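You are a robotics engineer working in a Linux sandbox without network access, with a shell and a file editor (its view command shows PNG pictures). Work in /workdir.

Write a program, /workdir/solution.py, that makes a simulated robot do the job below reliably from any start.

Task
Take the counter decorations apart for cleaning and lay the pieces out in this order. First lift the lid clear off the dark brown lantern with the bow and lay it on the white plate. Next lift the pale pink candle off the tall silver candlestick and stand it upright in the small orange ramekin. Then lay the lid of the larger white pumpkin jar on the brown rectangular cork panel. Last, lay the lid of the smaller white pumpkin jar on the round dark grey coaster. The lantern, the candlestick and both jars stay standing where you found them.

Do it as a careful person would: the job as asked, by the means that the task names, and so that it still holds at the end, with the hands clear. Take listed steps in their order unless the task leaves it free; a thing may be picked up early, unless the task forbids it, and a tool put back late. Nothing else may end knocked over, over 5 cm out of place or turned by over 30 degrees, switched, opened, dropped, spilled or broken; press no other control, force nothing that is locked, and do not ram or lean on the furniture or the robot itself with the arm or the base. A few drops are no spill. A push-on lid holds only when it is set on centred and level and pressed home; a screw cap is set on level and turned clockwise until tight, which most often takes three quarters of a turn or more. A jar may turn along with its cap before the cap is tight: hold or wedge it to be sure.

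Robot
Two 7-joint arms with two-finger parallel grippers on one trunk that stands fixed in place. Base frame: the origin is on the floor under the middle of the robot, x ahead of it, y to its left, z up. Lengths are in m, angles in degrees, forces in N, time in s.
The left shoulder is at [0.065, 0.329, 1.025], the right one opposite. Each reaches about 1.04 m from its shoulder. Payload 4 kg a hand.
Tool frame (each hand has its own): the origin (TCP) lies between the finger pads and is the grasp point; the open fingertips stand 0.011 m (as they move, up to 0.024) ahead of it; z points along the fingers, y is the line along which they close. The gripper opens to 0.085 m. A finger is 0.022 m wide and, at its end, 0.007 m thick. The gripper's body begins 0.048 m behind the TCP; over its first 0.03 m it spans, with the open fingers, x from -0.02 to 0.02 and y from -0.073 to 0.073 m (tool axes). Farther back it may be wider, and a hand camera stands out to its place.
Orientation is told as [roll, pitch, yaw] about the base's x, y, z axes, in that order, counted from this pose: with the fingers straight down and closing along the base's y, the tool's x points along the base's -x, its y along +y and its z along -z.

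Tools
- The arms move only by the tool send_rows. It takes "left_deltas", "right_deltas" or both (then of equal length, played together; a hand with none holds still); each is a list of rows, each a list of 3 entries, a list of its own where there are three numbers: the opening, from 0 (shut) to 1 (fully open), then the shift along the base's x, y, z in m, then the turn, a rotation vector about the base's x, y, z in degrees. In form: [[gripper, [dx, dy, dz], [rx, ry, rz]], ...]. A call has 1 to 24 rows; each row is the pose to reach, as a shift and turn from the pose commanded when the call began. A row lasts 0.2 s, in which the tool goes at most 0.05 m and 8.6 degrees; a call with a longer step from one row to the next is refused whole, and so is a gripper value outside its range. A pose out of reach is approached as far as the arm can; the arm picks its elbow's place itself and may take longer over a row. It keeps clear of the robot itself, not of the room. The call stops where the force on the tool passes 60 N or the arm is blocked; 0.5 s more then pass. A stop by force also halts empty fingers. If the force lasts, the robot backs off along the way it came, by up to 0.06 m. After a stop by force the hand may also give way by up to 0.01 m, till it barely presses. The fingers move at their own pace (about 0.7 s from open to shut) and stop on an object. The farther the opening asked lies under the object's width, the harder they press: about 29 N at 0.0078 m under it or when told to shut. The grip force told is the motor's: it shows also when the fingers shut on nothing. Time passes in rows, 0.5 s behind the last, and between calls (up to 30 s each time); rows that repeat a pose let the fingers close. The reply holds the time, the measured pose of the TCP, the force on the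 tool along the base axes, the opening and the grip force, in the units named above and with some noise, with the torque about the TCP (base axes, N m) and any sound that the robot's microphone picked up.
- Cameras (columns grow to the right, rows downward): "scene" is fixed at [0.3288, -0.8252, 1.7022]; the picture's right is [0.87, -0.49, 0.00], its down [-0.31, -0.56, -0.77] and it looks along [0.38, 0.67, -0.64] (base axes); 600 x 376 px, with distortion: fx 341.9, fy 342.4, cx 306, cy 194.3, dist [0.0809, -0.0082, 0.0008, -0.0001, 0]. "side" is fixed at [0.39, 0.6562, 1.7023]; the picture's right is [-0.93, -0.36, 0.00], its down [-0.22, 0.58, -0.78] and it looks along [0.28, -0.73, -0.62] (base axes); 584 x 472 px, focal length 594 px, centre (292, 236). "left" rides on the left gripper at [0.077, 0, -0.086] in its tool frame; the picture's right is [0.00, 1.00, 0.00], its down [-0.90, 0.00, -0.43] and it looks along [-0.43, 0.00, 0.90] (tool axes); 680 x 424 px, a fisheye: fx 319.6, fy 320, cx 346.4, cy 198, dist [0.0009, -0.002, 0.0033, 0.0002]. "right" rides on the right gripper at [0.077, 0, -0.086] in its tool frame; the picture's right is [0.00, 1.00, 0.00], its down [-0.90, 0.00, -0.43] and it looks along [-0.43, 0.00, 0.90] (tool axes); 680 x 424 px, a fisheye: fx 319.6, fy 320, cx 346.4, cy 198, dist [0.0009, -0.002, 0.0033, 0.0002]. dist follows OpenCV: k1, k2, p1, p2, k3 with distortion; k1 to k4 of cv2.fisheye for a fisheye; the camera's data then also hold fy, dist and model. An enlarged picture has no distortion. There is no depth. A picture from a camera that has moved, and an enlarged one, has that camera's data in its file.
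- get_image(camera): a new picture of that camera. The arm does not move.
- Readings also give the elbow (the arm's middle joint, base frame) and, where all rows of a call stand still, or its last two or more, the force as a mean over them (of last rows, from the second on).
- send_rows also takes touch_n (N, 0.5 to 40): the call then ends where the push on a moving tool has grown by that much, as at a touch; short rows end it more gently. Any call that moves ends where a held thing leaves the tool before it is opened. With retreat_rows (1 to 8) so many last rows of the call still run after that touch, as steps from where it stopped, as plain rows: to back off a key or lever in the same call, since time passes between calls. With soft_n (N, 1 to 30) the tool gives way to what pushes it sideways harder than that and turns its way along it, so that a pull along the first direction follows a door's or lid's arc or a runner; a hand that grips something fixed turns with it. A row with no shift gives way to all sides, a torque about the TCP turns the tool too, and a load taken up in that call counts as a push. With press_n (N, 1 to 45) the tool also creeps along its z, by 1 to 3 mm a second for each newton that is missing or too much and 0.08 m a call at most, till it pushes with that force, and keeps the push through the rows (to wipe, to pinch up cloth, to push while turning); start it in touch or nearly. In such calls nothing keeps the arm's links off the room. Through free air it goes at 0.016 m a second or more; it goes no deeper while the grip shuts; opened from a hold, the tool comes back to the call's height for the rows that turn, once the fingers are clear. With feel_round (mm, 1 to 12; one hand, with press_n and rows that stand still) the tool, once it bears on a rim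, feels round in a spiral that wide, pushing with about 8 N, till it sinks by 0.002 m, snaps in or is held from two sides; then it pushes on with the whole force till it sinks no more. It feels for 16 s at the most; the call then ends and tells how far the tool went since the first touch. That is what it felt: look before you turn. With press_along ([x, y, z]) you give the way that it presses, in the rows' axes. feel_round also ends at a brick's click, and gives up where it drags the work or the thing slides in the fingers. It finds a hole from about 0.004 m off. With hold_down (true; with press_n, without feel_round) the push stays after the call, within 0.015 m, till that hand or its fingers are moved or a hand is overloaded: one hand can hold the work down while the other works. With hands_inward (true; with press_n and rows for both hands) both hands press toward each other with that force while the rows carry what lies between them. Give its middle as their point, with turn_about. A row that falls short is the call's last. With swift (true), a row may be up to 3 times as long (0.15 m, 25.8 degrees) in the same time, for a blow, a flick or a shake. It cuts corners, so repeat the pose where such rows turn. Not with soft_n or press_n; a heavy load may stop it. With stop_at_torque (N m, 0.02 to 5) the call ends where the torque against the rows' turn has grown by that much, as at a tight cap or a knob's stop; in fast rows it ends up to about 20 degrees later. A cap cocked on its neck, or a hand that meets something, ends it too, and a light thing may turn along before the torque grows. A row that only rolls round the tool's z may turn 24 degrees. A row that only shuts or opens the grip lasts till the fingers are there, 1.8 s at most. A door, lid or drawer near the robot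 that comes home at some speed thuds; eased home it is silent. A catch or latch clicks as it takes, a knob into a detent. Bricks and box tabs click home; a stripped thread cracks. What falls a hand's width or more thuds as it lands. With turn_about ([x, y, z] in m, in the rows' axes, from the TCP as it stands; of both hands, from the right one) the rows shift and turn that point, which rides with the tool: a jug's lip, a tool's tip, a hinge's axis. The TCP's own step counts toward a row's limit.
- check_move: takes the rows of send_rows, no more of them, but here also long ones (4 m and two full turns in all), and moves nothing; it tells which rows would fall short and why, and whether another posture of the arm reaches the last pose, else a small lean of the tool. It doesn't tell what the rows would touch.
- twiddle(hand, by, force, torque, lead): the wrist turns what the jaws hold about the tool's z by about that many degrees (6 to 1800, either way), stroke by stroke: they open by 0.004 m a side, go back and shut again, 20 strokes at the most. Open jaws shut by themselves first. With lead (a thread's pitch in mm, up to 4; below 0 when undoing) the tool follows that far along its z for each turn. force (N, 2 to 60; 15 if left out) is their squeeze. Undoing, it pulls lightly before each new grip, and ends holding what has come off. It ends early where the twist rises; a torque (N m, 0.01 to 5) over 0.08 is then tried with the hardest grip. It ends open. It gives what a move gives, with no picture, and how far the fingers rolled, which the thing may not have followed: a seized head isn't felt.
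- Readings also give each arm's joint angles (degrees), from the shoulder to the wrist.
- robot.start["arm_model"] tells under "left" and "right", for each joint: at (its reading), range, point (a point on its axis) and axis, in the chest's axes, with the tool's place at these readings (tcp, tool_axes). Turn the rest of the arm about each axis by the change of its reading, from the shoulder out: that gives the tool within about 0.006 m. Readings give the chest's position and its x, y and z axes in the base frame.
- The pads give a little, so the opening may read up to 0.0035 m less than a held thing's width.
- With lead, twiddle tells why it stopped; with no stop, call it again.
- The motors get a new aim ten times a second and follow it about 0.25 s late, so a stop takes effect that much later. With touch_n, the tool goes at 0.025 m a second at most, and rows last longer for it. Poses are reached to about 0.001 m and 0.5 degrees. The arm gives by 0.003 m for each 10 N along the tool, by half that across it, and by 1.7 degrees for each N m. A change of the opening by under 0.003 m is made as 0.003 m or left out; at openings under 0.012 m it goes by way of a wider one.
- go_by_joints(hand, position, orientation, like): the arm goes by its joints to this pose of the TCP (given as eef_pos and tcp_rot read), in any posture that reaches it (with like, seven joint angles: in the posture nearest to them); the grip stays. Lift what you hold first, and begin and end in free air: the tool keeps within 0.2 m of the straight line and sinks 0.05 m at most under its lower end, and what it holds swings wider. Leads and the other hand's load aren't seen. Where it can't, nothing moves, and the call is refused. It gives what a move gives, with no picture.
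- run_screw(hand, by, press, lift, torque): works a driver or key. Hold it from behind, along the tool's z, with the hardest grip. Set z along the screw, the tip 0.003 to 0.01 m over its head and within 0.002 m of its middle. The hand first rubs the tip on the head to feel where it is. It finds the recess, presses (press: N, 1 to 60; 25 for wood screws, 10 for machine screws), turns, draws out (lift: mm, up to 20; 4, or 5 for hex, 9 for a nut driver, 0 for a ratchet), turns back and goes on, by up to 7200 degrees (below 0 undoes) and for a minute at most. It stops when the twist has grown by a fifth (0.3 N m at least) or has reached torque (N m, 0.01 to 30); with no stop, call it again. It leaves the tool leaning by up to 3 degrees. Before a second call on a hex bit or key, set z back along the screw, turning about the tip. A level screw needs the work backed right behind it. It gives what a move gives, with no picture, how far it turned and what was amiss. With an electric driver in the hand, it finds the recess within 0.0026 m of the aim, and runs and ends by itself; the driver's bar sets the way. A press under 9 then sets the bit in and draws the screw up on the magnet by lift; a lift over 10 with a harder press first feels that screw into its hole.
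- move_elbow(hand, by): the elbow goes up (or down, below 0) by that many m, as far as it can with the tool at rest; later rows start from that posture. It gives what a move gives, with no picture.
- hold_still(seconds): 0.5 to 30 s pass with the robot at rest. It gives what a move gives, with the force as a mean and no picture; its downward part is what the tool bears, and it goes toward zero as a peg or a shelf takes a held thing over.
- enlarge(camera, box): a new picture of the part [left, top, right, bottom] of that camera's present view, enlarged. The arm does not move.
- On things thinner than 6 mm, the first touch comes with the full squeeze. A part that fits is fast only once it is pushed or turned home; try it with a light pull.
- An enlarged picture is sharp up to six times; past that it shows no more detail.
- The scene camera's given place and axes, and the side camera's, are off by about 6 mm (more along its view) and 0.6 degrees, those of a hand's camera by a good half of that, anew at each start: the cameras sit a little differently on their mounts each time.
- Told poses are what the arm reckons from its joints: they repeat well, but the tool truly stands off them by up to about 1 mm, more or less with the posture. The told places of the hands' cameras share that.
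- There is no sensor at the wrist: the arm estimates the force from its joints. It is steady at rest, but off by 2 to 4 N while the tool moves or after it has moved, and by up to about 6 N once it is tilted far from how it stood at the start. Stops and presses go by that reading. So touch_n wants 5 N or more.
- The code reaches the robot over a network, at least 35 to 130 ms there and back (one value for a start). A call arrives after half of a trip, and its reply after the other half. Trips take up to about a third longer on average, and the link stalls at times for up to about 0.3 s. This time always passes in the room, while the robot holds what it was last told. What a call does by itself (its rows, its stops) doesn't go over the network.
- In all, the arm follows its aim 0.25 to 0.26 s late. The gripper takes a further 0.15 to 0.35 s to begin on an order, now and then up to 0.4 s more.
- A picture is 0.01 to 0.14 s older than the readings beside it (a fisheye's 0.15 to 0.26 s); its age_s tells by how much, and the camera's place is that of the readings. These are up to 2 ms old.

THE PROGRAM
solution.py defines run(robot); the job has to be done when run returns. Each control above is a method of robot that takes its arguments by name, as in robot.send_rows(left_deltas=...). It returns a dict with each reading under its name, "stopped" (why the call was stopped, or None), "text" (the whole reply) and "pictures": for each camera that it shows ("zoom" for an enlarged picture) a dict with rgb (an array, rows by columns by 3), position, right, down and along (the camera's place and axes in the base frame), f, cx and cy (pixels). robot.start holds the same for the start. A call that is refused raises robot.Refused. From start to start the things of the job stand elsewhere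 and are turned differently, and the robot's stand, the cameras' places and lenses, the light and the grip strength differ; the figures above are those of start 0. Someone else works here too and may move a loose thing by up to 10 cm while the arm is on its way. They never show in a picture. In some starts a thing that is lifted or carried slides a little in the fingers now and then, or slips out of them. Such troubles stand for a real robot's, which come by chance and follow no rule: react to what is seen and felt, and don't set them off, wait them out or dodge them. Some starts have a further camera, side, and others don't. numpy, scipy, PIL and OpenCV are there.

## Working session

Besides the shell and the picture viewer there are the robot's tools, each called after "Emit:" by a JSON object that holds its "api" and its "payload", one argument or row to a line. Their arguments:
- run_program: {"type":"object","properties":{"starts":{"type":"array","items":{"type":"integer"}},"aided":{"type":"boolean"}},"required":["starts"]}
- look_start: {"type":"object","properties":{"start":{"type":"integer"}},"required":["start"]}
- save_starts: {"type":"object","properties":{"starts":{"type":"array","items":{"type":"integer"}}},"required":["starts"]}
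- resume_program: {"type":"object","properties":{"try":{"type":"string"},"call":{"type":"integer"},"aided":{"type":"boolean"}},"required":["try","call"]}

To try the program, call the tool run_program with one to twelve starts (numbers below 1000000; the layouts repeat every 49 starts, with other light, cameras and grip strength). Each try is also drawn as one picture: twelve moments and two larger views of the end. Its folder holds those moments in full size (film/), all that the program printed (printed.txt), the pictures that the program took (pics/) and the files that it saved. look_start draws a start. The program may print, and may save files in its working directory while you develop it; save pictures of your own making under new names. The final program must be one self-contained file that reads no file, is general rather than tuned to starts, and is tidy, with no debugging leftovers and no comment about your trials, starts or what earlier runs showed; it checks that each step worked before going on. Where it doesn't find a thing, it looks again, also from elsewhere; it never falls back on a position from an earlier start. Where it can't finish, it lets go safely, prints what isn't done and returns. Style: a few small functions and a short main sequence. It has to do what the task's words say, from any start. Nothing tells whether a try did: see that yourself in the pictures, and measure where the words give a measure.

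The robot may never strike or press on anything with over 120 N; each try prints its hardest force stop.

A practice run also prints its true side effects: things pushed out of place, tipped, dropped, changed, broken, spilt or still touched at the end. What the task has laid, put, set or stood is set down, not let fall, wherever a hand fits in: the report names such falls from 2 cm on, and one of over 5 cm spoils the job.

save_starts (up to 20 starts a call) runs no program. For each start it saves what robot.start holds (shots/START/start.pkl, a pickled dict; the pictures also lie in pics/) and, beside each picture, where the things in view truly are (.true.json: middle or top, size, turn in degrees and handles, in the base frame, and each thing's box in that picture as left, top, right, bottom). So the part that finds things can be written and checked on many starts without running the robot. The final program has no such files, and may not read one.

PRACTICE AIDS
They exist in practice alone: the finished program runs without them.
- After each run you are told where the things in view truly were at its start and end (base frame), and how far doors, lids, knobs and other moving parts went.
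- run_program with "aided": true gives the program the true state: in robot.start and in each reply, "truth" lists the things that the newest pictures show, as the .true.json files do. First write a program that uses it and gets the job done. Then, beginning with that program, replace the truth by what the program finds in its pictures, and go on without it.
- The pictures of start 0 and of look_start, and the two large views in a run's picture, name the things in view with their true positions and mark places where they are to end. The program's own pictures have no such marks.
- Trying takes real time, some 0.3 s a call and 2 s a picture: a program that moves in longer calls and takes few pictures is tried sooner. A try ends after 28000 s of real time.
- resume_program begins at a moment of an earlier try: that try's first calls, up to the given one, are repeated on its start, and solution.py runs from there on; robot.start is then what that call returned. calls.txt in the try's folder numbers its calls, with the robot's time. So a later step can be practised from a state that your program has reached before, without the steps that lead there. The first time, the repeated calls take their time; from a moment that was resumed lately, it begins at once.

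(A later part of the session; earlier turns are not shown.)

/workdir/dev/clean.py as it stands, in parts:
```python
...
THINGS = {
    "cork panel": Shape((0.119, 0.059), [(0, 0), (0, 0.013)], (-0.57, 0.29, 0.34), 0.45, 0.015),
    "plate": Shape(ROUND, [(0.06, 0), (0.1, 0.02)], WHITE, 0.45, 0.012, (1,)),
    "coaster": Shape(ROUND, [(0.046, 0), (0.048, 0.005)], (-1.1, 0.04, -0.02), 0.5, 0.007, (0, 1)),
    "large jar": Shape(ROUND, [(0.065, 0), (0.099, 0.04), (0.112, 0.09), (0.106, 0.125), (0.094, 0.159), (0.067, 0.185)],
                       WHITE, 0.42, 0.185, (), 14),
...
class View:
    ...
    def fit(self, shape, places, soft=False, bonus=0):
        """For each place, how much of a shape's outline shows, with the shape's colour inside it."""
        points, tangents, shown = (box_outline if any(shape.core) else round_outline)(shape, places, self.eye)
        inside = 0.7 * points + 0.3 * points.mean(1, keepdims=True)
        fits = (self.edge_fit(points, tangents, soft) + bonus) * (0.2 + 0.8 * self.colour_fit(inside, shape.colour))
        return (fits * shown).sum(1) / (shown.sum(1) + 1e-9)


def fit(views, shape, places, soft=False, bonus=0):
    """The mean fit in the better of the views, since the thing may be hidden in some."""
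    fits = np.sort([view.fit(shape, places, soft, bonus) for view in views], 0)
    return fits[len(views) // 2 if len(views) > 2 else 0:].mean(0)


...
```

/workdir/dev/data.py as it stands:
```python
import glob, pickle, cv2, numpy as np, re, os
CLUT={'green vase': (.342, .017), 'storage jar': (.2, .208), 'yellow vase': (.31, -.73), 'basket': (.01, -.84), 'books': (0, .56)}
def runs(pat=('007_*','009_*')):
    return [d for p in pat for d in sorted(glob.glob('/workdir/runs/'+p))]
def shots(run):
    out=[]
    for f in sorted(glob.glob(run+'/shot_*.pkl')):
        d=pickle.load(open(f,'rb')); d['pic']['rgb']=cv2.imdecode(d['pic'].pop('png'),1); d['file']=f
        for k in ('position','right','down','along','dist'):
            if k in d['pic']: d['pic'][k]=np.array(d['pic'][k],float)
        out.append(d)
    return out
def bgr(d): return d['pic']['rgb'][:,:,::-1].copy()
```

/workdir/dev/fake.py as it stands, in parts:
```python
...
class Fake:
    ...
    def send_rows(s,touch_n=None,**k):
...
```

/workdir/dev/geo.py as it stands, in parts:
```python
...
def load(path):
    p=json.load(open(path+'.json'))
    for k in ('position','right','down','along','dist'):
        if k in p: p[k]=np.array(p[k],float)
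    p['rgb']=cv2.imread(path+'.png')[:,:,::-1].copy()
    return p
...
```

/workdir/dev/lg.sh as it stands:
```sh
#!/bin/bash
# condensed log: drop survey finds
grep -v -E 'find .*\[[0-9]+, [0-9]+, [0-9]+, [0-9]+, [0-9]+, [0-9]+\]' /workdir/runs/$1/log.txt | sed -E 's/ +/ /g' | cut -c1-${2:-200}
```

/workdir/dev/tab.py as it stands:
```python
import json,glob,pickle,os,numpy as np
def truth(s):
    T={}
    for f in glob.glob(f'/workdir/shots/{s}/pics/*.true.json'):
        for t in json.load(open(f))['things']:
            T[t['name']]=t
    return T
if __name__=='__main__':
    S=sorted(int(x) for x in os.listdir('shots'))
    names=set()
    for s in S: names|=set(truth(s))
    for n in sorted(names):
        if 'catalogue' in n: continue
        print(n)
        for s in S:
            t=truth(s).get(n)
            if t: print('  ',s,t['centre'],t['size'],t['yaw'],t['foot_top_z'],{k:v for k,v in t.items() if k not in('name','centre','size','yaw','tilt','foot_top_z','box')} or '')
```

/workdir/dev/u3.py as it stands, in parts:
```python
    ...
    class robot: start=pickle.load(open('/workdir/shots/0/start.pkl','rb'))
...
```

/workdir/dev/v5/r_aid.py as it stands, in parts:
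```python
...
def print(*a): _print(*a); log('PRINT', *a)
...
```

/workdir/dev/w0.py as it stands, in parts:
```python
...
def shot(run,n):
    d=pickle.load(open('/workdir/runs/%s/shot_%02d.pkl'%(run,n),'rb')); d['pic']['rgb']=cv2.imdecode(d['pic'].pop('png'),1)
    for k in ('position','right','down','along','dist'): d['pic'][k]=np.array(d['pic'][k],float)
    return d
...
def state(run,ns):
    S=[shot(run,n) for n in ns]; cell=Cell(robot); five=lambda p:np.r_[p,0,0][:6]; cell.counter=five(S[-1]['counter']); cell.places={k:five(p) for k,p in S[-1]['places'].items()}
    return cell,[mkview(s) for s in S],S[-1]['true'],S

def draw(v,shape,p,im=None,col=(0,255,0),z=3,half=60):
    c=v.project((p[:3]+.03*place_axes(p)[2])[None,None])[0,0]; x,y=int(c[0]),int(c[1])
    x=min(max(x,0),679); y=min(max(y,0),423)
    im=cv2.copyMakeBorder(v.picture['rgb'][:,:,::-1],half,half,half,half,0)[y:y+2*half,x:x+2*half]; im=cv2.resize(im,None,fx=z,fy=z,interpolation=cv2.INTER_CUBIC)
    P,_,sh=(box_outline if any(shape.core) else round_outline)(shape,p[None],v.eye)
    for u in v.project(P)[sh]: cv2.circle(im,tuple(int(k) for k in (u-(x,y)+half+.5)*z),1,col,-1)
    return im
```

```bash
cd /workdir/dev; for r in 78 64 66; do echo == $r; ./lg.sh 046_start$r 170 | grep -B6 -A2 PRINT; done
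```

```text
== 78
111 71 choose left () [-93.679 39.928 0.5 ] gap 0.022
111 72 travel left [ 0.619 -0.07 1.171 -93.679 64.072 0. ] gap 0.022
114 72 watch small lid [18] share 0.88 err [ 5.7 10.4 0. ]
114 72 choose left () [-31.262 45.098 0.5 ] gap 0.004
114 73 travel left [ 0.325 -0.244 1.201 -31.262 58.902 0. ] gap 0.004
117 74 watch small lid [19] share 0.42 err [-28.9 19.2 0. ]
117 74 PRINT Trouble: there is no room for the left hand.
117 77 travel left [ 0.3 0.33 1.3 0. 60. 0. ] gap 0.003
119 78 travel right [ 0.3 -0.33 1.3 0. 60. 0. ] gap 0.028
--
158 107 choose right ['coaster'] [-46.155 -2.76 -0. 0. ] gap 0.014
158 107 travel right [ 0.592 -0.403 1.011 -46.155 75.24 0. ] minx 0.59 maxz 1.03 gap 0.046
158 107 carry 1/5 0/6 1/6 0/5
159 108 choose left () [-92.487 41.78 0.5 ] gap 0.021
159 110 travel left [ 0.612 -0.077 1.17 -92.487 62.22 0. ] gap 0.050
162 110 watch coaster [29] share 0.68 err [-38.8 -79.5 0. ]
162 110 PRINT Trouble: there is no room for the left hand.
162 112 travel left [ 0.3 0.33 1.3 0. 60. 0. ] gap 0.051
165 113 travel right [ 0.597 -0.402 1.019 -51.399 78. 0. ] minx 0.59 maxz 1.02 gap 0.045
== 64
115 74 stopped stopped in row 10 (right hand): the force on the tool changed by as much as was 
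115 74 touch True dz 3.0 w 0.0216
116 74 MOVED send_rows small lid [ 0.585 -0.376 0.919 -130. 7. 0.958] -> [ 0.586 -0.375 0.922 -128. 0. 0.953] L [ 0.6108 -0.0471 1.1766 -95.1371 61.2003 0.1445] R [ 0.576
117 74 choose left () [-97.414 39.357 0.5 ] gap 0.023
117 75 travel left [ 0.627 -0.036 1.165 -97.414 64.643 0. ] gap 0.023
120 75 watch small lid [20] share 0.86 err [-0.9 13.9 0. ]
120 75 PRINT Trouble: there is no room for the left hand.
120 77 travel right [ 0.3 -0.33 1.3 0. 60. 0. ] gap 0.029
122 78 travel left [ 0.3 0.33 1.3 0. 60. 0. ] gap 0.023
== 66
 67 49 choose left () [-33.103 25. 0.41 ] gap 0.026
 67 50 travel left [ 0.536 0.367 1.031 -33.103 79. 0. ] gap 0.025
 70 50 watch candle [13] share 0.74 err [ 28.3 -16.7 0. ]
 70 51 choose left () [ 0. 62.843 0.469] gap 0.034
 70 52 travel left [ 0.573 0.202 1.251 0. 41.157 0. ] gap 0.026
 73 52 watch candle [14] share 0.44 err [ 4.5 15.6 0. ]
 73 52 PRINT Trouble: the candle is not where it should be.
 73 54 travel left [ 0.3 0.33 1.3 0. 60. 0. ] gap 0.034
 75 56 travel right [ 0.3 -0.33 1.3 0. 60. 0. ] gap 0.023
--
103 73 travel left [ 0.644 0.167 1.189 15. 34.254 0. ] gap 0.029
106 73 find candle [21, 22] reach 0.22 ok q 0.59 err [-0. 0.9 0. ]
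106 75 travel left [ 0.3 0.33 1.3 0. 60. 0. ] gap 0.029
109 78 choose right ['candle'] [70. 76.] gap 0.010
109 79 travel right [ 0.758 0.126 1.028 70. 76. 0. ] gap 0.024
112 79 confirm candle 23 ok q 0.37 err [1.8 2.6 0. ]
113 79 PRINT Trouble: the right arm fell short: out of reach.
113 79 travel left [ 0.3 0.33 1.3 0. 60. 0. ] gap 0.173
115 82 travel right [ 0.3 -0.33 1.3 0. 60. 0. ] gap -0.006
```

```bash
cd /workdir/dev; cat w0.py; sed -n '46,66p' ../runs/046_start35/calls.txt | cut -c1-260; ls ../runs/046_start35 | head -60 | tr '\n' ' '
```

```text
import sys,time; sys.path.insert(0,'/workdir/dev')
from data import *; from mont import mont
np.set_printoptions(precision=3,suppress=True,linewidth=180)
exec(open('/workdir/dev/clean.py').read())
class robot: start=pickle.load(open('/workdir/shots/0/start.pkl','rb'))
def shot(run,n):
    d=pickle.load(open('/workdir/runs/%s/shot_%02d.pkl'%(run,n),'rb')); d['pic']['rgb']=cv2.imdecode(d['pic'].pop('png'),1)
    for k in ('position','right','down','along','dist'): d['pic'][k]=np.array(d['pic'][k],float)
    return d
def mkview(s,mount=None):
    c=s['cam']; return View(s['pic'],np.array(s['read'][c+'_eef_pos']),Rotation.from_euler('xyz',s['read'][c+'_tcp_rot'],degrees=True).as_matrix()@FINGERS_DOWN,s['mount'] if mount is None else mount)
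def state(run,ns):
    S=[shot(run,n) for n in ns]; cell=Cell(robot); five=lambda p:np.r_[p,0,0][:6]; cell.counter=five(S[-1]['counter']); cell.places={k:five(p) for k,p in S[-1]['places'].items()}
    return cell,[mkview(s) for s in S],S[-1]['true'],S

def draw(v,shape,p,im=None,col=(0,255,0),z=3,half=60):
    c=v.project((p[:3]+.03*place_axes(p)[2])[None,None])[0,0]; x,y=int(c[0]),int(c[1])
    x=min(max(x,0),679); y=min(max(y,0),423)
    im=cv2.copyMakeBorder(v.picture['rgb'][:,:,::-1],half,half,half,half,0)[y:y+2*half,x:x+2*half]; im=cv2.resize(im,None,fx=z,fy=z,interpolation=cv2.INTER_CUBIC)
    P,_,sh=(box_outline if any(shape.core) else round_outline)(shape,p[None],v.eye)
    for u in v.project(P)[sh]: cv2.circle(im,tuple(int(k) for k in (u-(x,y)+half+.5)*z),1,col,-1)
    return im
46 127.5 s send_rows
47 129.8 s go_by_joints
48 131.1 s send_rows
49 137.6 s send_rows
50 138.7 s hold_still
51 138.7 s get_image
52 141.2 s send_rows
53 142.5 s send_rows
54 145.0 s send_rows
55 150.9 s send_rows
56 155.9 s send_rows
57 157.0 s hold_still
58 157.0 s get_image
59 158.1 s send_rows
60 162.2 s send_rows
61 166.3 s send_rows
62 168.2 s send_rows
63 173.1 s send_rows
64 174.6 s go_by_joints
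65 176.2 s hold_still
66 182.7 s send_rows
calls.txt film film.png log.txt pics printed.txt shot_01.pkl shot_02.pkl shot_03.pkl shot_04.pkl shot_05.pkl shot_06.pkl shot_07.pkl shot_08.pkl shot_09.pkl shot_10.pkl shot_11.pkl shot_12.pkl shot_13.pkl shot_14.pkl shot_15.pkl shot_16.pkl shot_17.pkl shot_18.pkl shot_19.pkl shot_20.pkl shot_21.pkl shot_22.pkl shot_23.pkl shot_24.pkl shot_25.pkl shot_26.pkl shot_27.pkl shot_28.pkl shot_29.pkl shot_30.pkl shot_31.pkl shot_32.pkl shot_33.pkl shot_34.pkl shot_35.pkl shot_36.pkl shot_37.pkl shot_38.pkl shot_39.pkl shot_40.pkl shot_41.pkl shot_42.pkl solution.py 
```

```bash
cd /workdir/dev; ./lg.sh 046_start66 170 | sed -n '18,62p'; cat fake2.py
```

```text
 48 44 choose right ['candle'] [40.475 76.441] gap 0.043
 48 45 travel right [ 0.555 0.316 1.323 40.475 76.441 0. ] gap 0.056
 51 45 confirm candle 10 ok q 0.46 err [ 0.1 -1.2 0. ]
 54 45 HOLD candle [-0.0167 -0.0007 0.0018] tilt 0.0 w 0.0249 0.0249 tcp [ 0.6221 0.3708 1.3317 40.5751 76.5016 0.2101]
 54 46 choose right ['ramekin'] [71.99 -2.166 0.001 0. ] gap 0.011
 54 47 travel right [ 0.789 0.211 1.052 71.99 74.275 0. ] minx 0.62 maxz 1.33 gap 0.023
 54 47 carry 23/35 20/33 15/31 11/29 7/26 4/23 1/20 1/17 2/13 1/9
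 55 47 choose left () [-65.17 28.648 0.5 ] gap 0.019
 55 48 travel left [ 0.629 0.546 1.088 -65.17 75.352 0. ] gap 0.019
 58 48 watch ramekin [11] share 3.04 err [ 1.9 -1.5 0. ]
 62 48 stopped stopped in row 15 (right hand): the force on the tool changed by as much as was 
 62 48 touch True dz 0.7 w 0.0249
 64 48 choose left () [-66.277 28.758 0.5 ] gap 0.024
 64 49 travel left [ 0.638 0.545 1.094 -66.277 75.242 0. ] gap 0.018
 67 49 watch candle [12] share 0.99 err [ 11.2 -23.6 0. ]
 67 49 choose left () [-33.103 25. 0.41 ] gap 0.026
 67 50 travel left [ 0.536 0.367 1.031 -33.103 79. 0. ] gap 0.025
 70 50 watch candle [13] share 0.74 err [ 28.3 -16.7 0. ]
 70 51 choose left () [ 0. 62.843 0.469] gap 0.034
 70 52 travel left [ 0.573 0.202 1.251 0. 41.157 0. ] gap 0.026
 73 52 watch candle [14] share 0.44 err [ 4.5 15.6 0. ]
 73 52 PRINT Trouble: the candle is not where it should be.
 73 54 travel left [ 0.3 0.33 1.3 0. 60. 0. ] gap 0.034
 75 56 travel right [ 0.3 -0.33 1.3 0. 60. 0. ] gap 0.023
100 69 choose left () [-46.48 69.746 0.409] gap 0.035
100 71 travel left [ 0.678 0.319 1.215 -46.48 34.254 0. ] gap 0.035
103 72 choose left () [15. 69.746 0.382] gap 0.029
103 73 travel left [ 0.644 0.167 1.189 15. 34.254 0. ] gap 0.029
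106 73 find candle [21, 22] reach 0.22 ok q 0.59 err [-0. 0.9 0. ]
106 75 travel left [ 0.3 0.33 1.3 0. 60. 0. ] gap 0.029
109 78 choose right ['candle'] [70. 76.] gap 0.010
109 79 travel right [ 0.758 0.126 1.028 70. 76. 0. ] gap 0.024
112 79 confirm candle 23 ok q 0.37 err [1.8 2.6 0. ]
113 79 PRINT Trouble: the right arm fell short: out of reach.
113 79 travel left [ 0.3 0.33 1.3 0. 60. 0. ] gap 0.173
115 82 travel right [ 0.3 -0.33 1.3 0. 60. 0. ] gap -0.006
140 94 choose left () [-46.403 69.573 0.41 ] gap 0.035
140 96 travel left [ 0.677 0.32 1.215 -46.403 34.427 0. ] gap 0.035
143 96 choose left () [15. 69.39 0.383] gap 0.029
143 97 travel left [ 0.642 0.167 1.189 15. 34.61 0. ] gap 0.026
146 98 find candle [30, 31] reach 0.22 ok q 0.57 err [0.2 0.6 0. ]
146 99 travel left [ 0.3 0.33 1.3 0. 60. 0. ] gap 0.029
149 102 choose right ['candle'] [70. 76.] gap 0.010
149 104 travel right [ 0.758 0.125 1.028 70. 76. 0. ] gap 0.024
152 104 confirm candle 32 ok q 0.38 err [-0.1 -0.4 0. ]
import sys,time; sys.path.insert(0,'/workdir/dev')
from fake import *
class V:
    def fit(s,shape,at): return np.ones(len(at))
def make(n,move=None):
    g={}; exec(open('/workdir/dev/clean.py').read(),g)
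    g['Arm'].look=lambda arm:V()
    def find(cell,name,views,around,reach,needed=1,lies=None):
        T=g['TRUE']
        if name in T: cell.places[name]=np.r_[T[name][:4],0,0]
        return name in T
    def calibrate(cell,cams):
        T=g['TRUE']; L=T['lantern lid'][:2].copy(); cell.counter=np.r_[L[0]+.165,0,.915,0,0,0]
        for n,o in {'green vase': (.35, .03), 'storage jar': (.19, .205), 'yellow vase': (.31, -.73), 'basket': (.01, -.84), 'large jar': (.26, -.33), 'small jar': (.23, -.545), 'lantern': (0, 0), 'candlestick': (0, .17)}.items():
            T.setdefault(n,np.r_[L+o,.915,0,0,0])
    g['Cell'].guess=lambda cell,name,*a:(np.r_[g['TRUE'][name][:4],0,0],2)
    g['Cell'].find=find; g['calibrate']=calibrate
    exec(open('/workdir/dev/r_aid.py').read().replace("open('log.txt'","open('flog_%d.txt'"%n),g)
    r=Fake(g,n,move); old=g['lower']
    def lower(arm,down): r.floor=down[2]; return old(arm,down)
    g['lower']=lower
    return g,r
if __name__=='__main__':
    for n in map(int,sys.argv[1:]):
        t=time.time(); g,r=make(n); g['run'](r)
        gaps=[float(l.split('gap')[1]) for l in open('flog_%d.txt'%n) if 'gap' in l]
        print('== start',n,'%.0fs'%(time.time()-t),sorted(gaps)[:5],flush=True)
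```

```bash
cd /workdir/dev; cat > w40.py <<'E'
from w0 import *
run='046_start35'
for n in (10,11,18,19,26,27,34,35,36):
    s=shot(run,n); r=s['read']
    print(n, np.array(r['right_joint angles']), 'elbow', np.array(r['right_elbow']), np.array(r['right_eef_pos']), r['right_tcp_rot'])
cell,_,_,_=state(run,[11]); a=cell.arms['right']; print(np.degrees(a.limits).T)
print(a.points, a.axes)
ims=[]
for run,n,name in (('046_start66',12,'candle'),('046_start66',13,'candle'),('046_start66',14,'candle'),('046_start78',18,'small lid'),('046_start78',19,'small lid'),('046_start64',20,'small lid'),('046_start78',29,'coaster')):
    cell,V,T,S=state(run,[n]); p=np.r_[T[name][:4],0,0]
    print(run,n,name,'expected err',(cell.places[name]-p)[:3],'fit true',V[0].fit(THINGS[name],p[None]))
    ims.append(draw(V[0],THINGS[name],p,half=60,z=3))
ims.append(0*ims[0])
cv2.imwrite('o.png',np.vstack([np.hstack(ims[:4]),np.hstack(ims[4:])]))
E
python3 w40.py; cat fake.py
```

```text
10 [ 39.4  35.3 -42.7  58.8  86.8  38.2 -66.8] elbow [ 0.249 -0.183  1.371] [0.555 0.316 1.322] [0.2, 76.9, -139.6]
11 [  -0.3   91.7 -109.1   49.2   48.2   36.2   54.7] elbow [ 0.481 -0.346  1.018] [0.76  0.174 1.054] [2.3, 82.1, -101.1]
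18 [ 36.7  36.6 -48.5  59.   90.2  39.5 -66.7] elbow [ 0.263 -0.189  1.366] [0.556 0.315 1.323] [-1.4, 77.1, -140.4]
19 [  -1.    92.3 -109.6   52.6   53.7   33.6   48.8] elbow [ 0.48  -0.351  1.014] [0.759 0.174 1.052] [-2.3, 81.9, -107.4]
26 [ 36.4  36.9 -50.9  58.5  90.5  41.9 -65.5] elbow [ 0.265 -0.189  1.364] [0.553 0.313 1.323] [-0.2, 76.3, -139.8]
27 [   0.5   93.4 -114.2   50.2   57.8   37.5   49.1] elbow [ 0.48  -0.341  1.006] [0.76  0.176 1.053] [1.3, 81.5, -102.9]
34 [ 37.2  36.5 -49.2  57.9  88.8  42.  -64.9] elbow [ 0.261 -0.187  1.366] [0.554 0.312 1.324] [-0.4, 76.1, -140.5]
35 [   3.4   87.  -107.6   41.1   50.3   45.3   51.6] elbow [ 0.48  -0.319  1.053] [0.76  0.182 1.052] [-0.4, 74.6, -101.8]
36 [   3.    85.5 -106.6   40.9   48.9   45.3   51.1] elbow [ 0.479 -0.321  1.064] [0.761 0.179 1.065] [-0.3, 74.7, -102.1]
[[-175. -126. -175.    2. -175. -117. -175.]
 [ 175.  126.  175.  145.  175.  117.  175.]]
[[ 0.06  -0.33   0.896]
 [ 0.055 -0.332  1.025]
 [ 0.079 -0.419  1.215]
 [ 0.106 -0.498  1.408]
 [ 0.282 -0.389  1.429]
 [ 0.373 -0.336  1.439]
 [ 0.373 -0.336  1.271]
 [ 0.373 -0.335  1.129]] [[ 0.     0.     1.   ]
 [ 0.942  0.336  0.   ]
 [-0.143  0.402 -0.905]
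 [-0.489  0.766  0.417]
 [-0.861 -0.5   -0.089]
 [-0.503  0.865  0.001]
 [ 0.    -0.001  1.   ]]
046_start66 12 candle expected err [ 0.001 -0.002  0.001] fit true [0.356]
046_start66 13 candle expected err [ 0.001 -0.002  0.001] fit true [0.267]
046_start66 14 candle expected err [ 0.001 -0.002  0.001] fit true [0.067]
046_start78 18 small lid expected err [-0.005 -0.     0.005] fit true [0.21]
046_start78 19 small lid expected err [-0.005 -0.     0.005] fit true [-0.022]
046_start64 20 small lid expected err [-0.003 -0.     0.003] fit true [0.222]
046_start78 29 coaster expected err [-0.001 -0.005  0.   ] fit true [0.187]
"""Kinematic stand-in for the robot, to test the planner offline."""
import sys, pickle; sys.path.insert(0,'/workdir/dev')
import numpy as np
from tab import truth as tr
def load(files):
    g={}; exec(''.join(open('/workdir/dev/'+f).read() for f in files),g); return g
class Fake:
    class Refused(Exception): pass
    def __init__(s,g,n,move=None):
        s.g=g; s.start=pickle.load(open(f'/workdir/shots/{n}/start.pkl','rb')); s.T=tr(n)
        if move: move(s.T)
        s.start['truth']=[t for t in s.T.values() if 'size' in t]
        class C: robot=s
        s.arms={k:g['Arm'](C,k) for k in('left','right')}; s.r={k:v for k,v in s.start.items() if k.startswith(('left_','right_'))}; s.held=None
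    def reply(s): return dict(s.r,stopped=None,text='',truth=[t for t in s.T.values() if 'size' in t],pictures={})
    def setq(s,side,q):
        Rot=s.g['Rotation']; P,A,R=s.arms[side].chain(q); s.r[side+'_joint angles']=np.degrees(q[0]); s.r[side+'_eef_pos']=P[0,7]
        s.r[side+'_tcp_rot']=Rot.from_matrix(R[0]@s.g['FINGERS_DOWN']).as_euler('xyz',degrees=True)
    def pose(s,p,R):
        h,b,t=s.g['Rotation'].from_matrix(R*(1,-1,-1)).as_euler('ZXY',degrees=True); return np.r_[p,h,-t,b][None]
    def go_by_joints(s,hand,position,orientation,like):
        R=s.g['Rotation'].from_euler('xyz',orientation,degrees=True).as_matrix()@s.g['FINGERS_DOWN']
        s.setq(hand,s.arms[hand].track(np.radians([like]),s.pose(position,R),30)[0]); return s.reply()
    def send_rows(s,touch_n=None,**k):
        Rot=s.g['Rotation']; (side,rows),=k.items(); side=side[:-7]
        p=np.array(s.r[side+'_eef_pos']); R=Rot.from_euler('xyz',s.r[side+'_tcp_rot'],degrees=True).as_matrix()@s.g['FINGERS_DOWN']; q=np.radians([s.r[side+'_joint angles']])
        floor=getattr(s,'floor',0)
        if touch_n: n=len(rows); rows=[r for r in rows if p[2]+r[1][2]>floor] or rows[:1]; touch_n=len(rows)<n
        for g,d,t in rows:
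            q=s.arms[side].track(q,s.pose(p+d,Rot.from_rotvec(t,degrees=True).as_matrix()@R),4)[0]
        s.setq(side,q); p2=s.r[side+'_eef_pos']
        if g>0: s.r[side+'_width']=g*0.085; s.held=s.held if s.held and s.held[0]!=side else None
        elif not s.held:
            n=min((n for n in s.T if n.endswith(('lid','candle')) and 'size' in s.T[n]),key=lambda n:np.linalg.norm(s.T[n]['centre']-p2))
            s.held=(side,n,(s.T[n]['centre']-p2)@R); s.r[side+'_width']=0.0417 if 'lantern' in n else 0.023
        if s.held and s.held[0]==side:
            t=s.T[s.held[1]]; c=p2+s.arms[side].chain(q)[2][0]@s.held[2]; t['centre']=c; t['foot_top_z']=[c[2]-t['size'][2]/2,0]
        return dict(s.reply(),stopped='touch' if touch_n else None)
    def hold_still(s,seconds): return s.reply()
if __name__=='__main__':
    for n in map(int,sys.argv[1:]):
        g=load(['p_head.py','p_move.py','p_job0.py','p_aid.py']); g['SHOT']=lambda *a:None
        print('== start',n); g['run'](Fake(g,n))
```

View /workdir/dev/o.png

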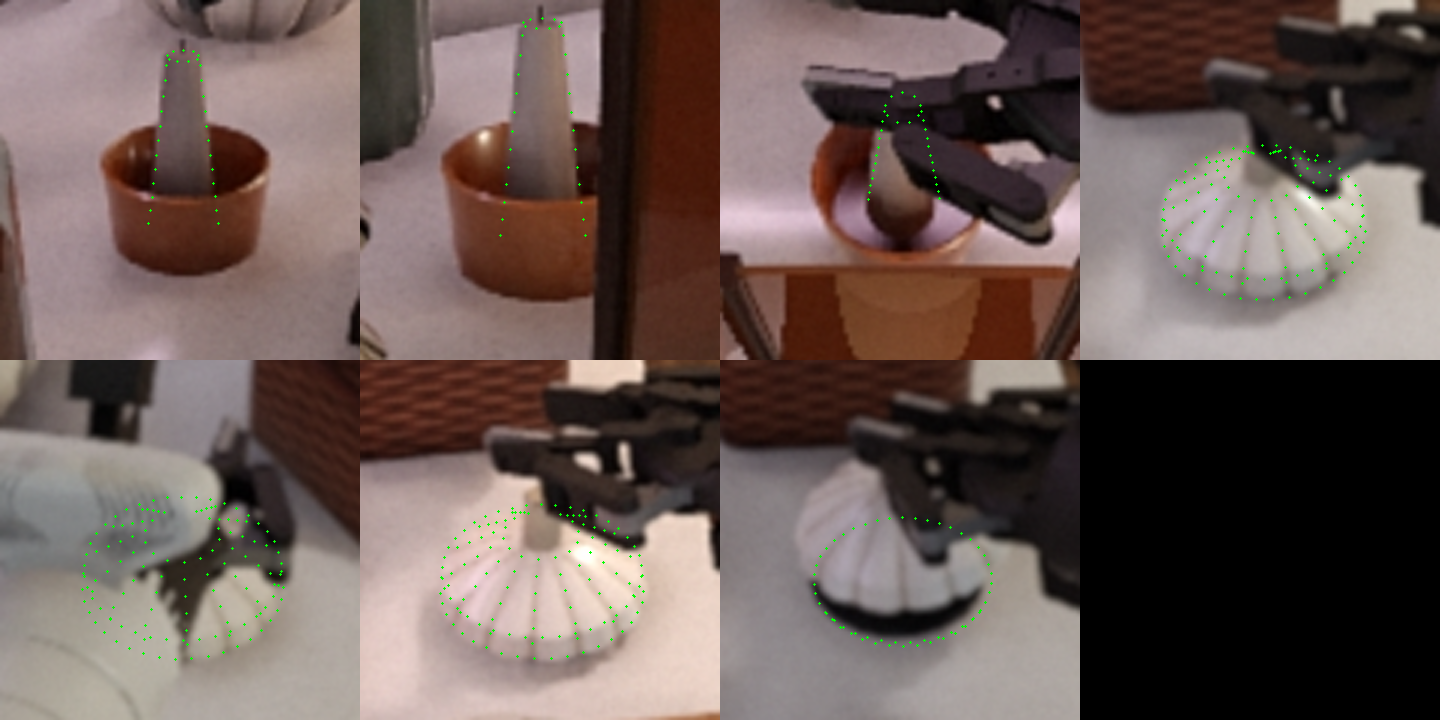

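```bash
cd /workdir/dev; cat > w41.py <<'E'
import pickle,glob,numpy as np
np.set_printoptions(precision=2,suppress=True,linewidth=180)
for run in sorted(glob.glob('/workdir/runs/04[036]_*')):
    out=[]
    for f in sorted(glob.glob(run+'/shot_*.pkl'))[6:]:
        d=pickle.load(open(f,'rb')); r=d['read']
        for s in ('left','right'):
            e=r[s+'_elbow']
            if e[2]<1.13: out.append('%s%s e(%.2f %.2f) t(%.2f %.2f)'%(f[-6:-4],s[0],e[0],e[2],r[s+'_eef_pos'][0],r[s+'_eef_pos'][1]))
    print(run[-11:],' | '.join(out[::2])[:330])
E
python3 w41.py; cat mkres.py; cat x_last.py
cat > /workdir/solution.py <<'E'
import numpy as np
def run(robot):
    def show(r): print({k:np.round(v,4).tolist() for k,v in r.items() if k in('right_eef_pos','right_tcp_rot','right_elbow','right_joint angles','right_width','clock')}, r.get('stopped'), [ (t['centre'],t['tilt']) for t in r.get('truth',[]) if t['name']=='mauve cone candle'])
    show(robot.start)
    r=robot.move_elbow(hand='right',by=0.16); show(r); print(r['text'][:500])
    r=robot.move_elbow(hand='right',by=0.16); show(r); print(r['text'][:300])
    r=robot.send_rows(right_deltas=[[0,[0,0,-0.01*k],[0,0,0]] for k in range(1,7)]); show(r)
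E
```

```text
040_start30 
043_start31 08r e(0.20 1.00) t(0.52 -0.20) | 11l e(0.20 1.01) t(0.64 0.55) | 12l e(0.19 1.00) t(0.64 0.55) | 14l e(0.25 1.10) t(0.52 0.14) | 18l e(0.40 1.08) t(0.55 -0.03)
043_start32 08r e(0.19 0.97) t(0.51 -0.21) | 11l e(0.25 1.03) t(0.63 0.56) | 12l e(0.24 1.03) t(0.63 0.55) | 17r e(0.03 1.10) t(0.53 -0.39)
043_start33 08r e(0.18 0.97) t(0.50 -0.22) | 11l e(0.33 1.07) t(0.73 0.41) | 17r e(0.07 1.11) t(0.52 -0.33)
043_start34 08r e(0.19 0.97) t(0.51 -0.21) | 11l e(0.09 0.99) t(0.56 0.53) | 12l e(0.10 0.99) t(0.57 0.53) | 13l e(0.10 0.99) t(0.57 0.53) | 14r e(0.45 1.08) t(0.83 0.27)
043_start35 26r e(0.20 0.92) t(0.49 -0.21) | 36l e(0.31 1.07) t(0.65 0.52) | 37l e(0.30 1.06) t(0.65 0.52) | 58r e(0.01 1.12) t(0.54 -0.43)
043_start78 
046_start35 08r e(0.19 0.95) t(0.49 -0.21) | 11l e(0.29 1.05) t(0.64 0.53) | 19l e(0.30 1.07) t(0.65 0.53) | 27l e(0.31 1.07) t(0.65 0.52) | 35l e(0.29 1.05) t(0.64 0.53) | 36l e(0.31 1.06) t(0.65 0.53) | 41r e(0.01 1.12) t(0.54 -0.43)
046_start54 08r e(0.18 0.99) t(0.54 -0.24) | 11l e(0.19 1.01) t(0.62 0.54) | 12l e(0.19 1.01) t(0.62 0.53)
046_start64 08r e(0.21 0.97) t(0.53 -0.22) | 11l e(0.21 1.02) t(0.61 0.56) | 12l e(0.22 1.02) t(0.62 0.54) | 13l e(0.10 0.97) t(0.54 0.36) | 14r e(0.47 1.08) t(0.79 0.24) | 30r e(0.09 1.02) t(0.58 -0.38)
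046_start66 08r e(0.19 0.96) t(0.49 -0.20) | 11l e(0.24 1.02) t(0.63 0.55) | 12l e(0.26 1.03) t(0.64 0.54) | 13r e(0.47 1.08) t(0.79 0.21) | 23r e(0.47 1.07) t(0.76 0.12) | 34l e(0.25 1.03) t(0.63 0.54) | 40r e(0.08 1.11) t(0.56 -0.35)
046_start68 08r e(0.13 0.92) t(0.48 -0.26) | 11l e(0.23 1.01) t(0.64 0.47) | 12l e(0.23 1.01) t(0.64 0.47) | 23r e(0.01 1.08) t(0.47 -0.43)
046_start78 08r e(0.20 0.94) t(0.52 -0.22) | 11l e(0.14 0.99) t(0.57 0.57) | 12l e(0.14 0.99) t(0.57 0.56)
"""mkres.py RUN SHOT body.py: dev build that resumes with the knowledge saved beside a shot."""
import sys,pickle,base64,subprocess,numpy as np
run,n,body=sys.argv[1],int(sys.argv[2]),sys.argv[3:]
subprocess.run(['./mk.sh','r_aid.py'],check=True)
S=[pickle.load(open('/workdir/runs/%s/shot_%02d.pkl'%(run,k),'rb')) for k in range(1,n+1)]
st=pickle.load(open('/workdir/shots/0/start.pkl','rb'))
L=lambda a:np.asarray(a).tolist()
known=dict(mounts={s['cam']:L(s['mount']) for s in S},counter=L(S[-1]['counter']),places={k:L(v) for k,v in S[-1]['places'].items()},
  start={'arm_model':{s:{k:L(v) for k,v in m.items()} for s,m in st['arm_model'].items() if isinstance(m,dict)},'chest axes':L(st['chest axes']),'chest position':L(st['chest position'])})
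open('/workdir/solution.py','a').write('\nKNOWN = %r\n'%known+'''
def resumed(robot):
    for k, v in KNOWN['start'].items(): robot.start.setdefault(k, v)
    cell = Cell(robot); cell.counter = np.array(KNOWN['counter']); cell.places = {k: np.array(v) for k, v in KNOWN['places'].items()}
    for s, m in KNOWN['mounts'].items(): cell.arms[s].mount = np.array(m)
    cell.call('hold_still', seconds=0.5)
    return cell
'''+''.join(open(f).read() for f in body))

def run(robot):
    cell, steps = resumed(robot), list(STEPS[3:])
    cell.places = {k: np.r_[v, 0, 0][:6] for k, v in cell.places.items()}; cell.counter = np.r_[cell.counter, 0, 0][:6]
    cell.let_go['small lid'] = np.r_[0.70, -0.39, COUNTER]
    for _ in range(3):
        if steps: attempt(work, cell, steps)
    attempt(withdraw, cell); log('END', steps)
```

Emit:
{"api": "resume_program", "payload": {
  "try": "046_start35",
  "call": 58,
  "aided": true
}}

```text
start 35: the program ran to its end; ended at 165 s after 3 calls; force stops 0; side effects: stick candle is still touched; picture: runs/047_start35/film.png
truly, at the start (base frame, m): lantern lid middle [0.62, 0.2, 1.154], turned -90.0 degrees; side plate middle [0.559, -0.007, 0.925], turned 89.0 degrees; mauve cone candle middle [0.62, 0.37, 1.265], turned -90.0 degrees; orange ramekin middle [0.758, 0.177, 0.938], turned -154.0 degrees; large pumpkin jar lid middle [0.88, -0.13, 1.131], turned -90.0 degrees; blistered cork panel middle [0.6, -0.229, 0.922], turned 174.0 degrees; small pumpkin jar lid middle [0.85, -0.345, 1.111], turned -90.0 degrees; slate coaster middle [0.543, -0.423, 0.918], turned 158.0 degrees; silver candlestick middle [0.62, 0.37, 1.065], turned -90.0 degrees; brown candle lantern middle [0.612, 0.2, 1.057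], turned -90.0 degrees; sewing basket lid middle [0.629, -0.64, 1.094], turned to -0.0 degrees (shut 0.0, open 100.0); home catalogue middle [0.618, 0.643, 0.991], turned -96.0 degrees; home catalogue middle [0.619, 0.624, 0.952], turned -86.0 degrees; home catalogue middle [0.63, 0.633, 0.979], turned -90.0 degrees; home catalogue middle [0.632, 0.626, 0.967], turned -89.0 degrees; wicker sewing basket middle [0.63, -0.64, 0.997], turned -90.0 degrees
truly, at the end (base frame, m): lantern lid middle [0.558, -0.007, 0.952], turned -89.0 degrees; side plate middle [0.559, -0.007, 0.925], turned 89.0 degrees; mauve cone candle middle [0.76, 0.173, 0.975], turned -54.0 degrees; orange ramekin middle [0.758, 0.177, 0.938], turned -154.0 degrees; large pumpkin jar lid middle [0.88, -0.13, 1.131], turned -90.0 degrees; blistered cork panel middle [0.6, -0.229, 0.922], turned 174.0 degrees; small pumpkin jar lid middle [0.85, -0.345, 1.111], turned -90.0 degrees; slate coaster middle [0.543, -0.423, 0.918], turned 158.0 degrees; lantern candle middle [0.62, 0.2, 0.991], turned -100.0 degrees; brown candle lantern middle [0.612, 0.2, 1.057], turned -90.0 degrees; home catalogue middle [0.63, 0.633, 0.979], turned -90.0 degrees; home catalogue middle [0.618, 0.643, 0.991], turned -96.0 degrees; home catalogue middle [0.632, 0.626, 0.967], turned -89.0 degrees; home catalogue middle [0.619, 0.624, 0.952], turned -86.0 degrees; silver candlestick middle [0.62, 0.37, 1.065], turned -90.0 degrees; home catalogue middle [0.624, 0.631, 0.937], turned -86.0 degrees
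truly, parts that move: sewing basket lid turns from 0 (shut) to 100 (open) degrees: -0 at the start, -0 to -0 on the way, -0 at the end; baking cabinet top drawer slides from 0 (shut) to 420 (open) mm: 0 at the start, 0 to 0 on the way, 0 at the end; china cupboard right door turns from 0 (shut) to 100 (open) degrees: 0 at the start, 0 to 0 on the way, 0 at the end
{'clock': 157.0, 'right_eef_pos': [0.7603, 0.1743, 1.054], 'right_tcp_rot': [2.3, 82.1, -101.1], 'right_width': 0.0244, 'right_joint angles': [-0.3, 91.7, -109.1, 49.2, 48.2, 36.2, 54.7], 'right_elbow': [0.481, -0.3461, 1.0179]} None [([0.76, 0.173, 1.035], 5)]
{'clock': 161.5, 'right_eef_pos': [0.76, 0.1744, 1.0543], 'right_tcp_rot': [1.1, 81.6, -102.2], 'right_width': 0.0244, 'right_joint angles': [3.3, 69.5, -46.7, 49.3, -50.5, 38.3, 103.7], 'right_elbow': [0.4519, -0.315, 1.1762]} None [([0.76, 0.173, 1.035], 5)]
clock: 161.5
left_eef_pos: [0.6435, 0.5294, 1.0914]
left_tcp_rot: [0.0, 74.6, 108.1]
left_wrist_force: [2.1, -0.6, 4.9]
left_wrist_torque: [0.35, 0.44, -0.03]
left_width: 0.0608
left_finger_force: 0.0
left_joint angles: [122.7, -87.2, 54.6, 35.1, 40.0, 103.6, 70.6]
left_elbow: [0.2941, 0.6792, 1.0509]
right_eef_pos: [0.76, 0.1744, 1.0543]
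right_tcp_rot: [1.1, 81.6, -102.2]
right_wrist_force: [-0.3, -0.8, -1.8]
right_wrist_torque: [0.18, -0.01, 0.05]
right_width: 0.0244
right_finger_force: 21.1
r
{'clock': 163.4, 'right_eef_pos': [0.7599, 0.1747, 1.0539], 'right_tcp_rot': [1.0, 81.6, -102.2], 'right_width': 0.0244, 'right_joint angles': [12.4, 63.5, -15.9, 50.0, -81.7, 51.0, 111.5], 'right_elbow': [0.4281, -0.255, 1.214]} None [([0.76, 0.173, 1.035], 5)]
clock: 163.4
left_eef_pos: [0.6435, 0.5295, 1.0914]
left_tcp_rot: [0.0, 74.6, 108.1]
left_wrist_force: [2.1, -0.6, 4.8]
left_wrist_torque: [0.33, 0.43, -0.02]
left_width: 0.0608
left_finger_force: 0.1
left_joint angles: [122.7, -87.2, 54.6, 35.1, 40.0, 103.6, 70.6]
left_elbow: [0.2941, 0.6792, 1.050
{'clock': 165.2, 'right_eef_pos': [0.7604, 0.1746, 0.9939], 'right_tcp_rot': [0.7, 81.6, -102.6], 'right_width': 0.0244, 'right_joint angles': [11.5, 68.4, -18.1, 51.4, -83.7, 50.2, 119.0], 'right_elbow': [0.4439, -0.2569, 1.1821]} None [([0.76, 0.173, 0.975], 5)]
```

```bash
cd /workdir/runs; for n in coaster "cork panel" plate ramekin; do echo "== $n"; grep -H "watch $n" 0[34]*/log.txt | sed -E 's/_start/ /; s/\/log.txt:/ /; s/ +/ /g' | awk '{for(i=1;i<=NF;i++) if($i=="share"){printf "%s_%s:%s ",$1,$2,$(i+1)}} END{print ""}'; done; for n in coaster "cork panel" plate ramekin; do grep -H "watch $n" 0[34]*/log.txt | sed -E 's/ +/ /g' | python3 -c "
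import sys,re
for l in sys.stdin:
    e=[float(x) for x in re.findall(r'-?\d+\.\d*',l.split('err')[1])]
    if (e[0]**2+e[1]**2)**.5>6: print(l.strip())"; done
```

```text
== coaster
034_29:0.58 034_29:0.60 034_29:0.59 034_29:0.58 034_29:0.59 034_29:0.41 034_29:0.62 037_27:1.15 040_30:1.01 042_53:1.17 043_31:1.46 043_32:0.83 043_33:0.87 043_34:0.90 043_35:0.57 043_35:0.52 043_35:0.60 046_35:1.25 046_54:1.49 046_64:1.18 046_64:1.39 046_66:1.23 046_68:1.34 046_78:1.05 046_78:0.68 046_78:1.30 
== cork panel
034_29:1.02 034_30:1.01 043_31:1.24 043_32:1.09 043_33:1.08 043_34:0.98 043_35:1.00 046_35:1.00 046_54:1.02 046_64:0.94 046_66:1.07 046_68:0.99 046_78:0.95 
== plate
034_29:1.07 034_30:1.19 043_31:0.85 043_32:1.08 043_33:1.20 043_34:1.17 043_35:1.26 045_78:1.26 046_35:1.13 046_54:1.03 046_64:1.22 046_66:0.85 046_68:1.03 046_78:1.28 
== ramekin
034_29:2.90 034_30:2.76 043_31:3.02 043_32:3.02 043_33:2.19 043_34:2.59 043_35:2.72 046_35:2.66 046_35:2.74 046_35:2.51 046_35:2.75 046_54:3.11 046_64:2.88 046_66:3.04 046_66:3.19 046_68:3.15 046_78:2.63 
034_start29/log.txt:202 87 watch coaster [36] share 0.41 err [14.2 50.6 0. ]
046_start78/log.txt:162 110 watch coaster [29] share 0.68 err [-38.8 -79.5 0. ]
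046_start78/log.txt:213 142 watch coaster [39] share 1.30 err [ 1.9 -6. 0. ]
```

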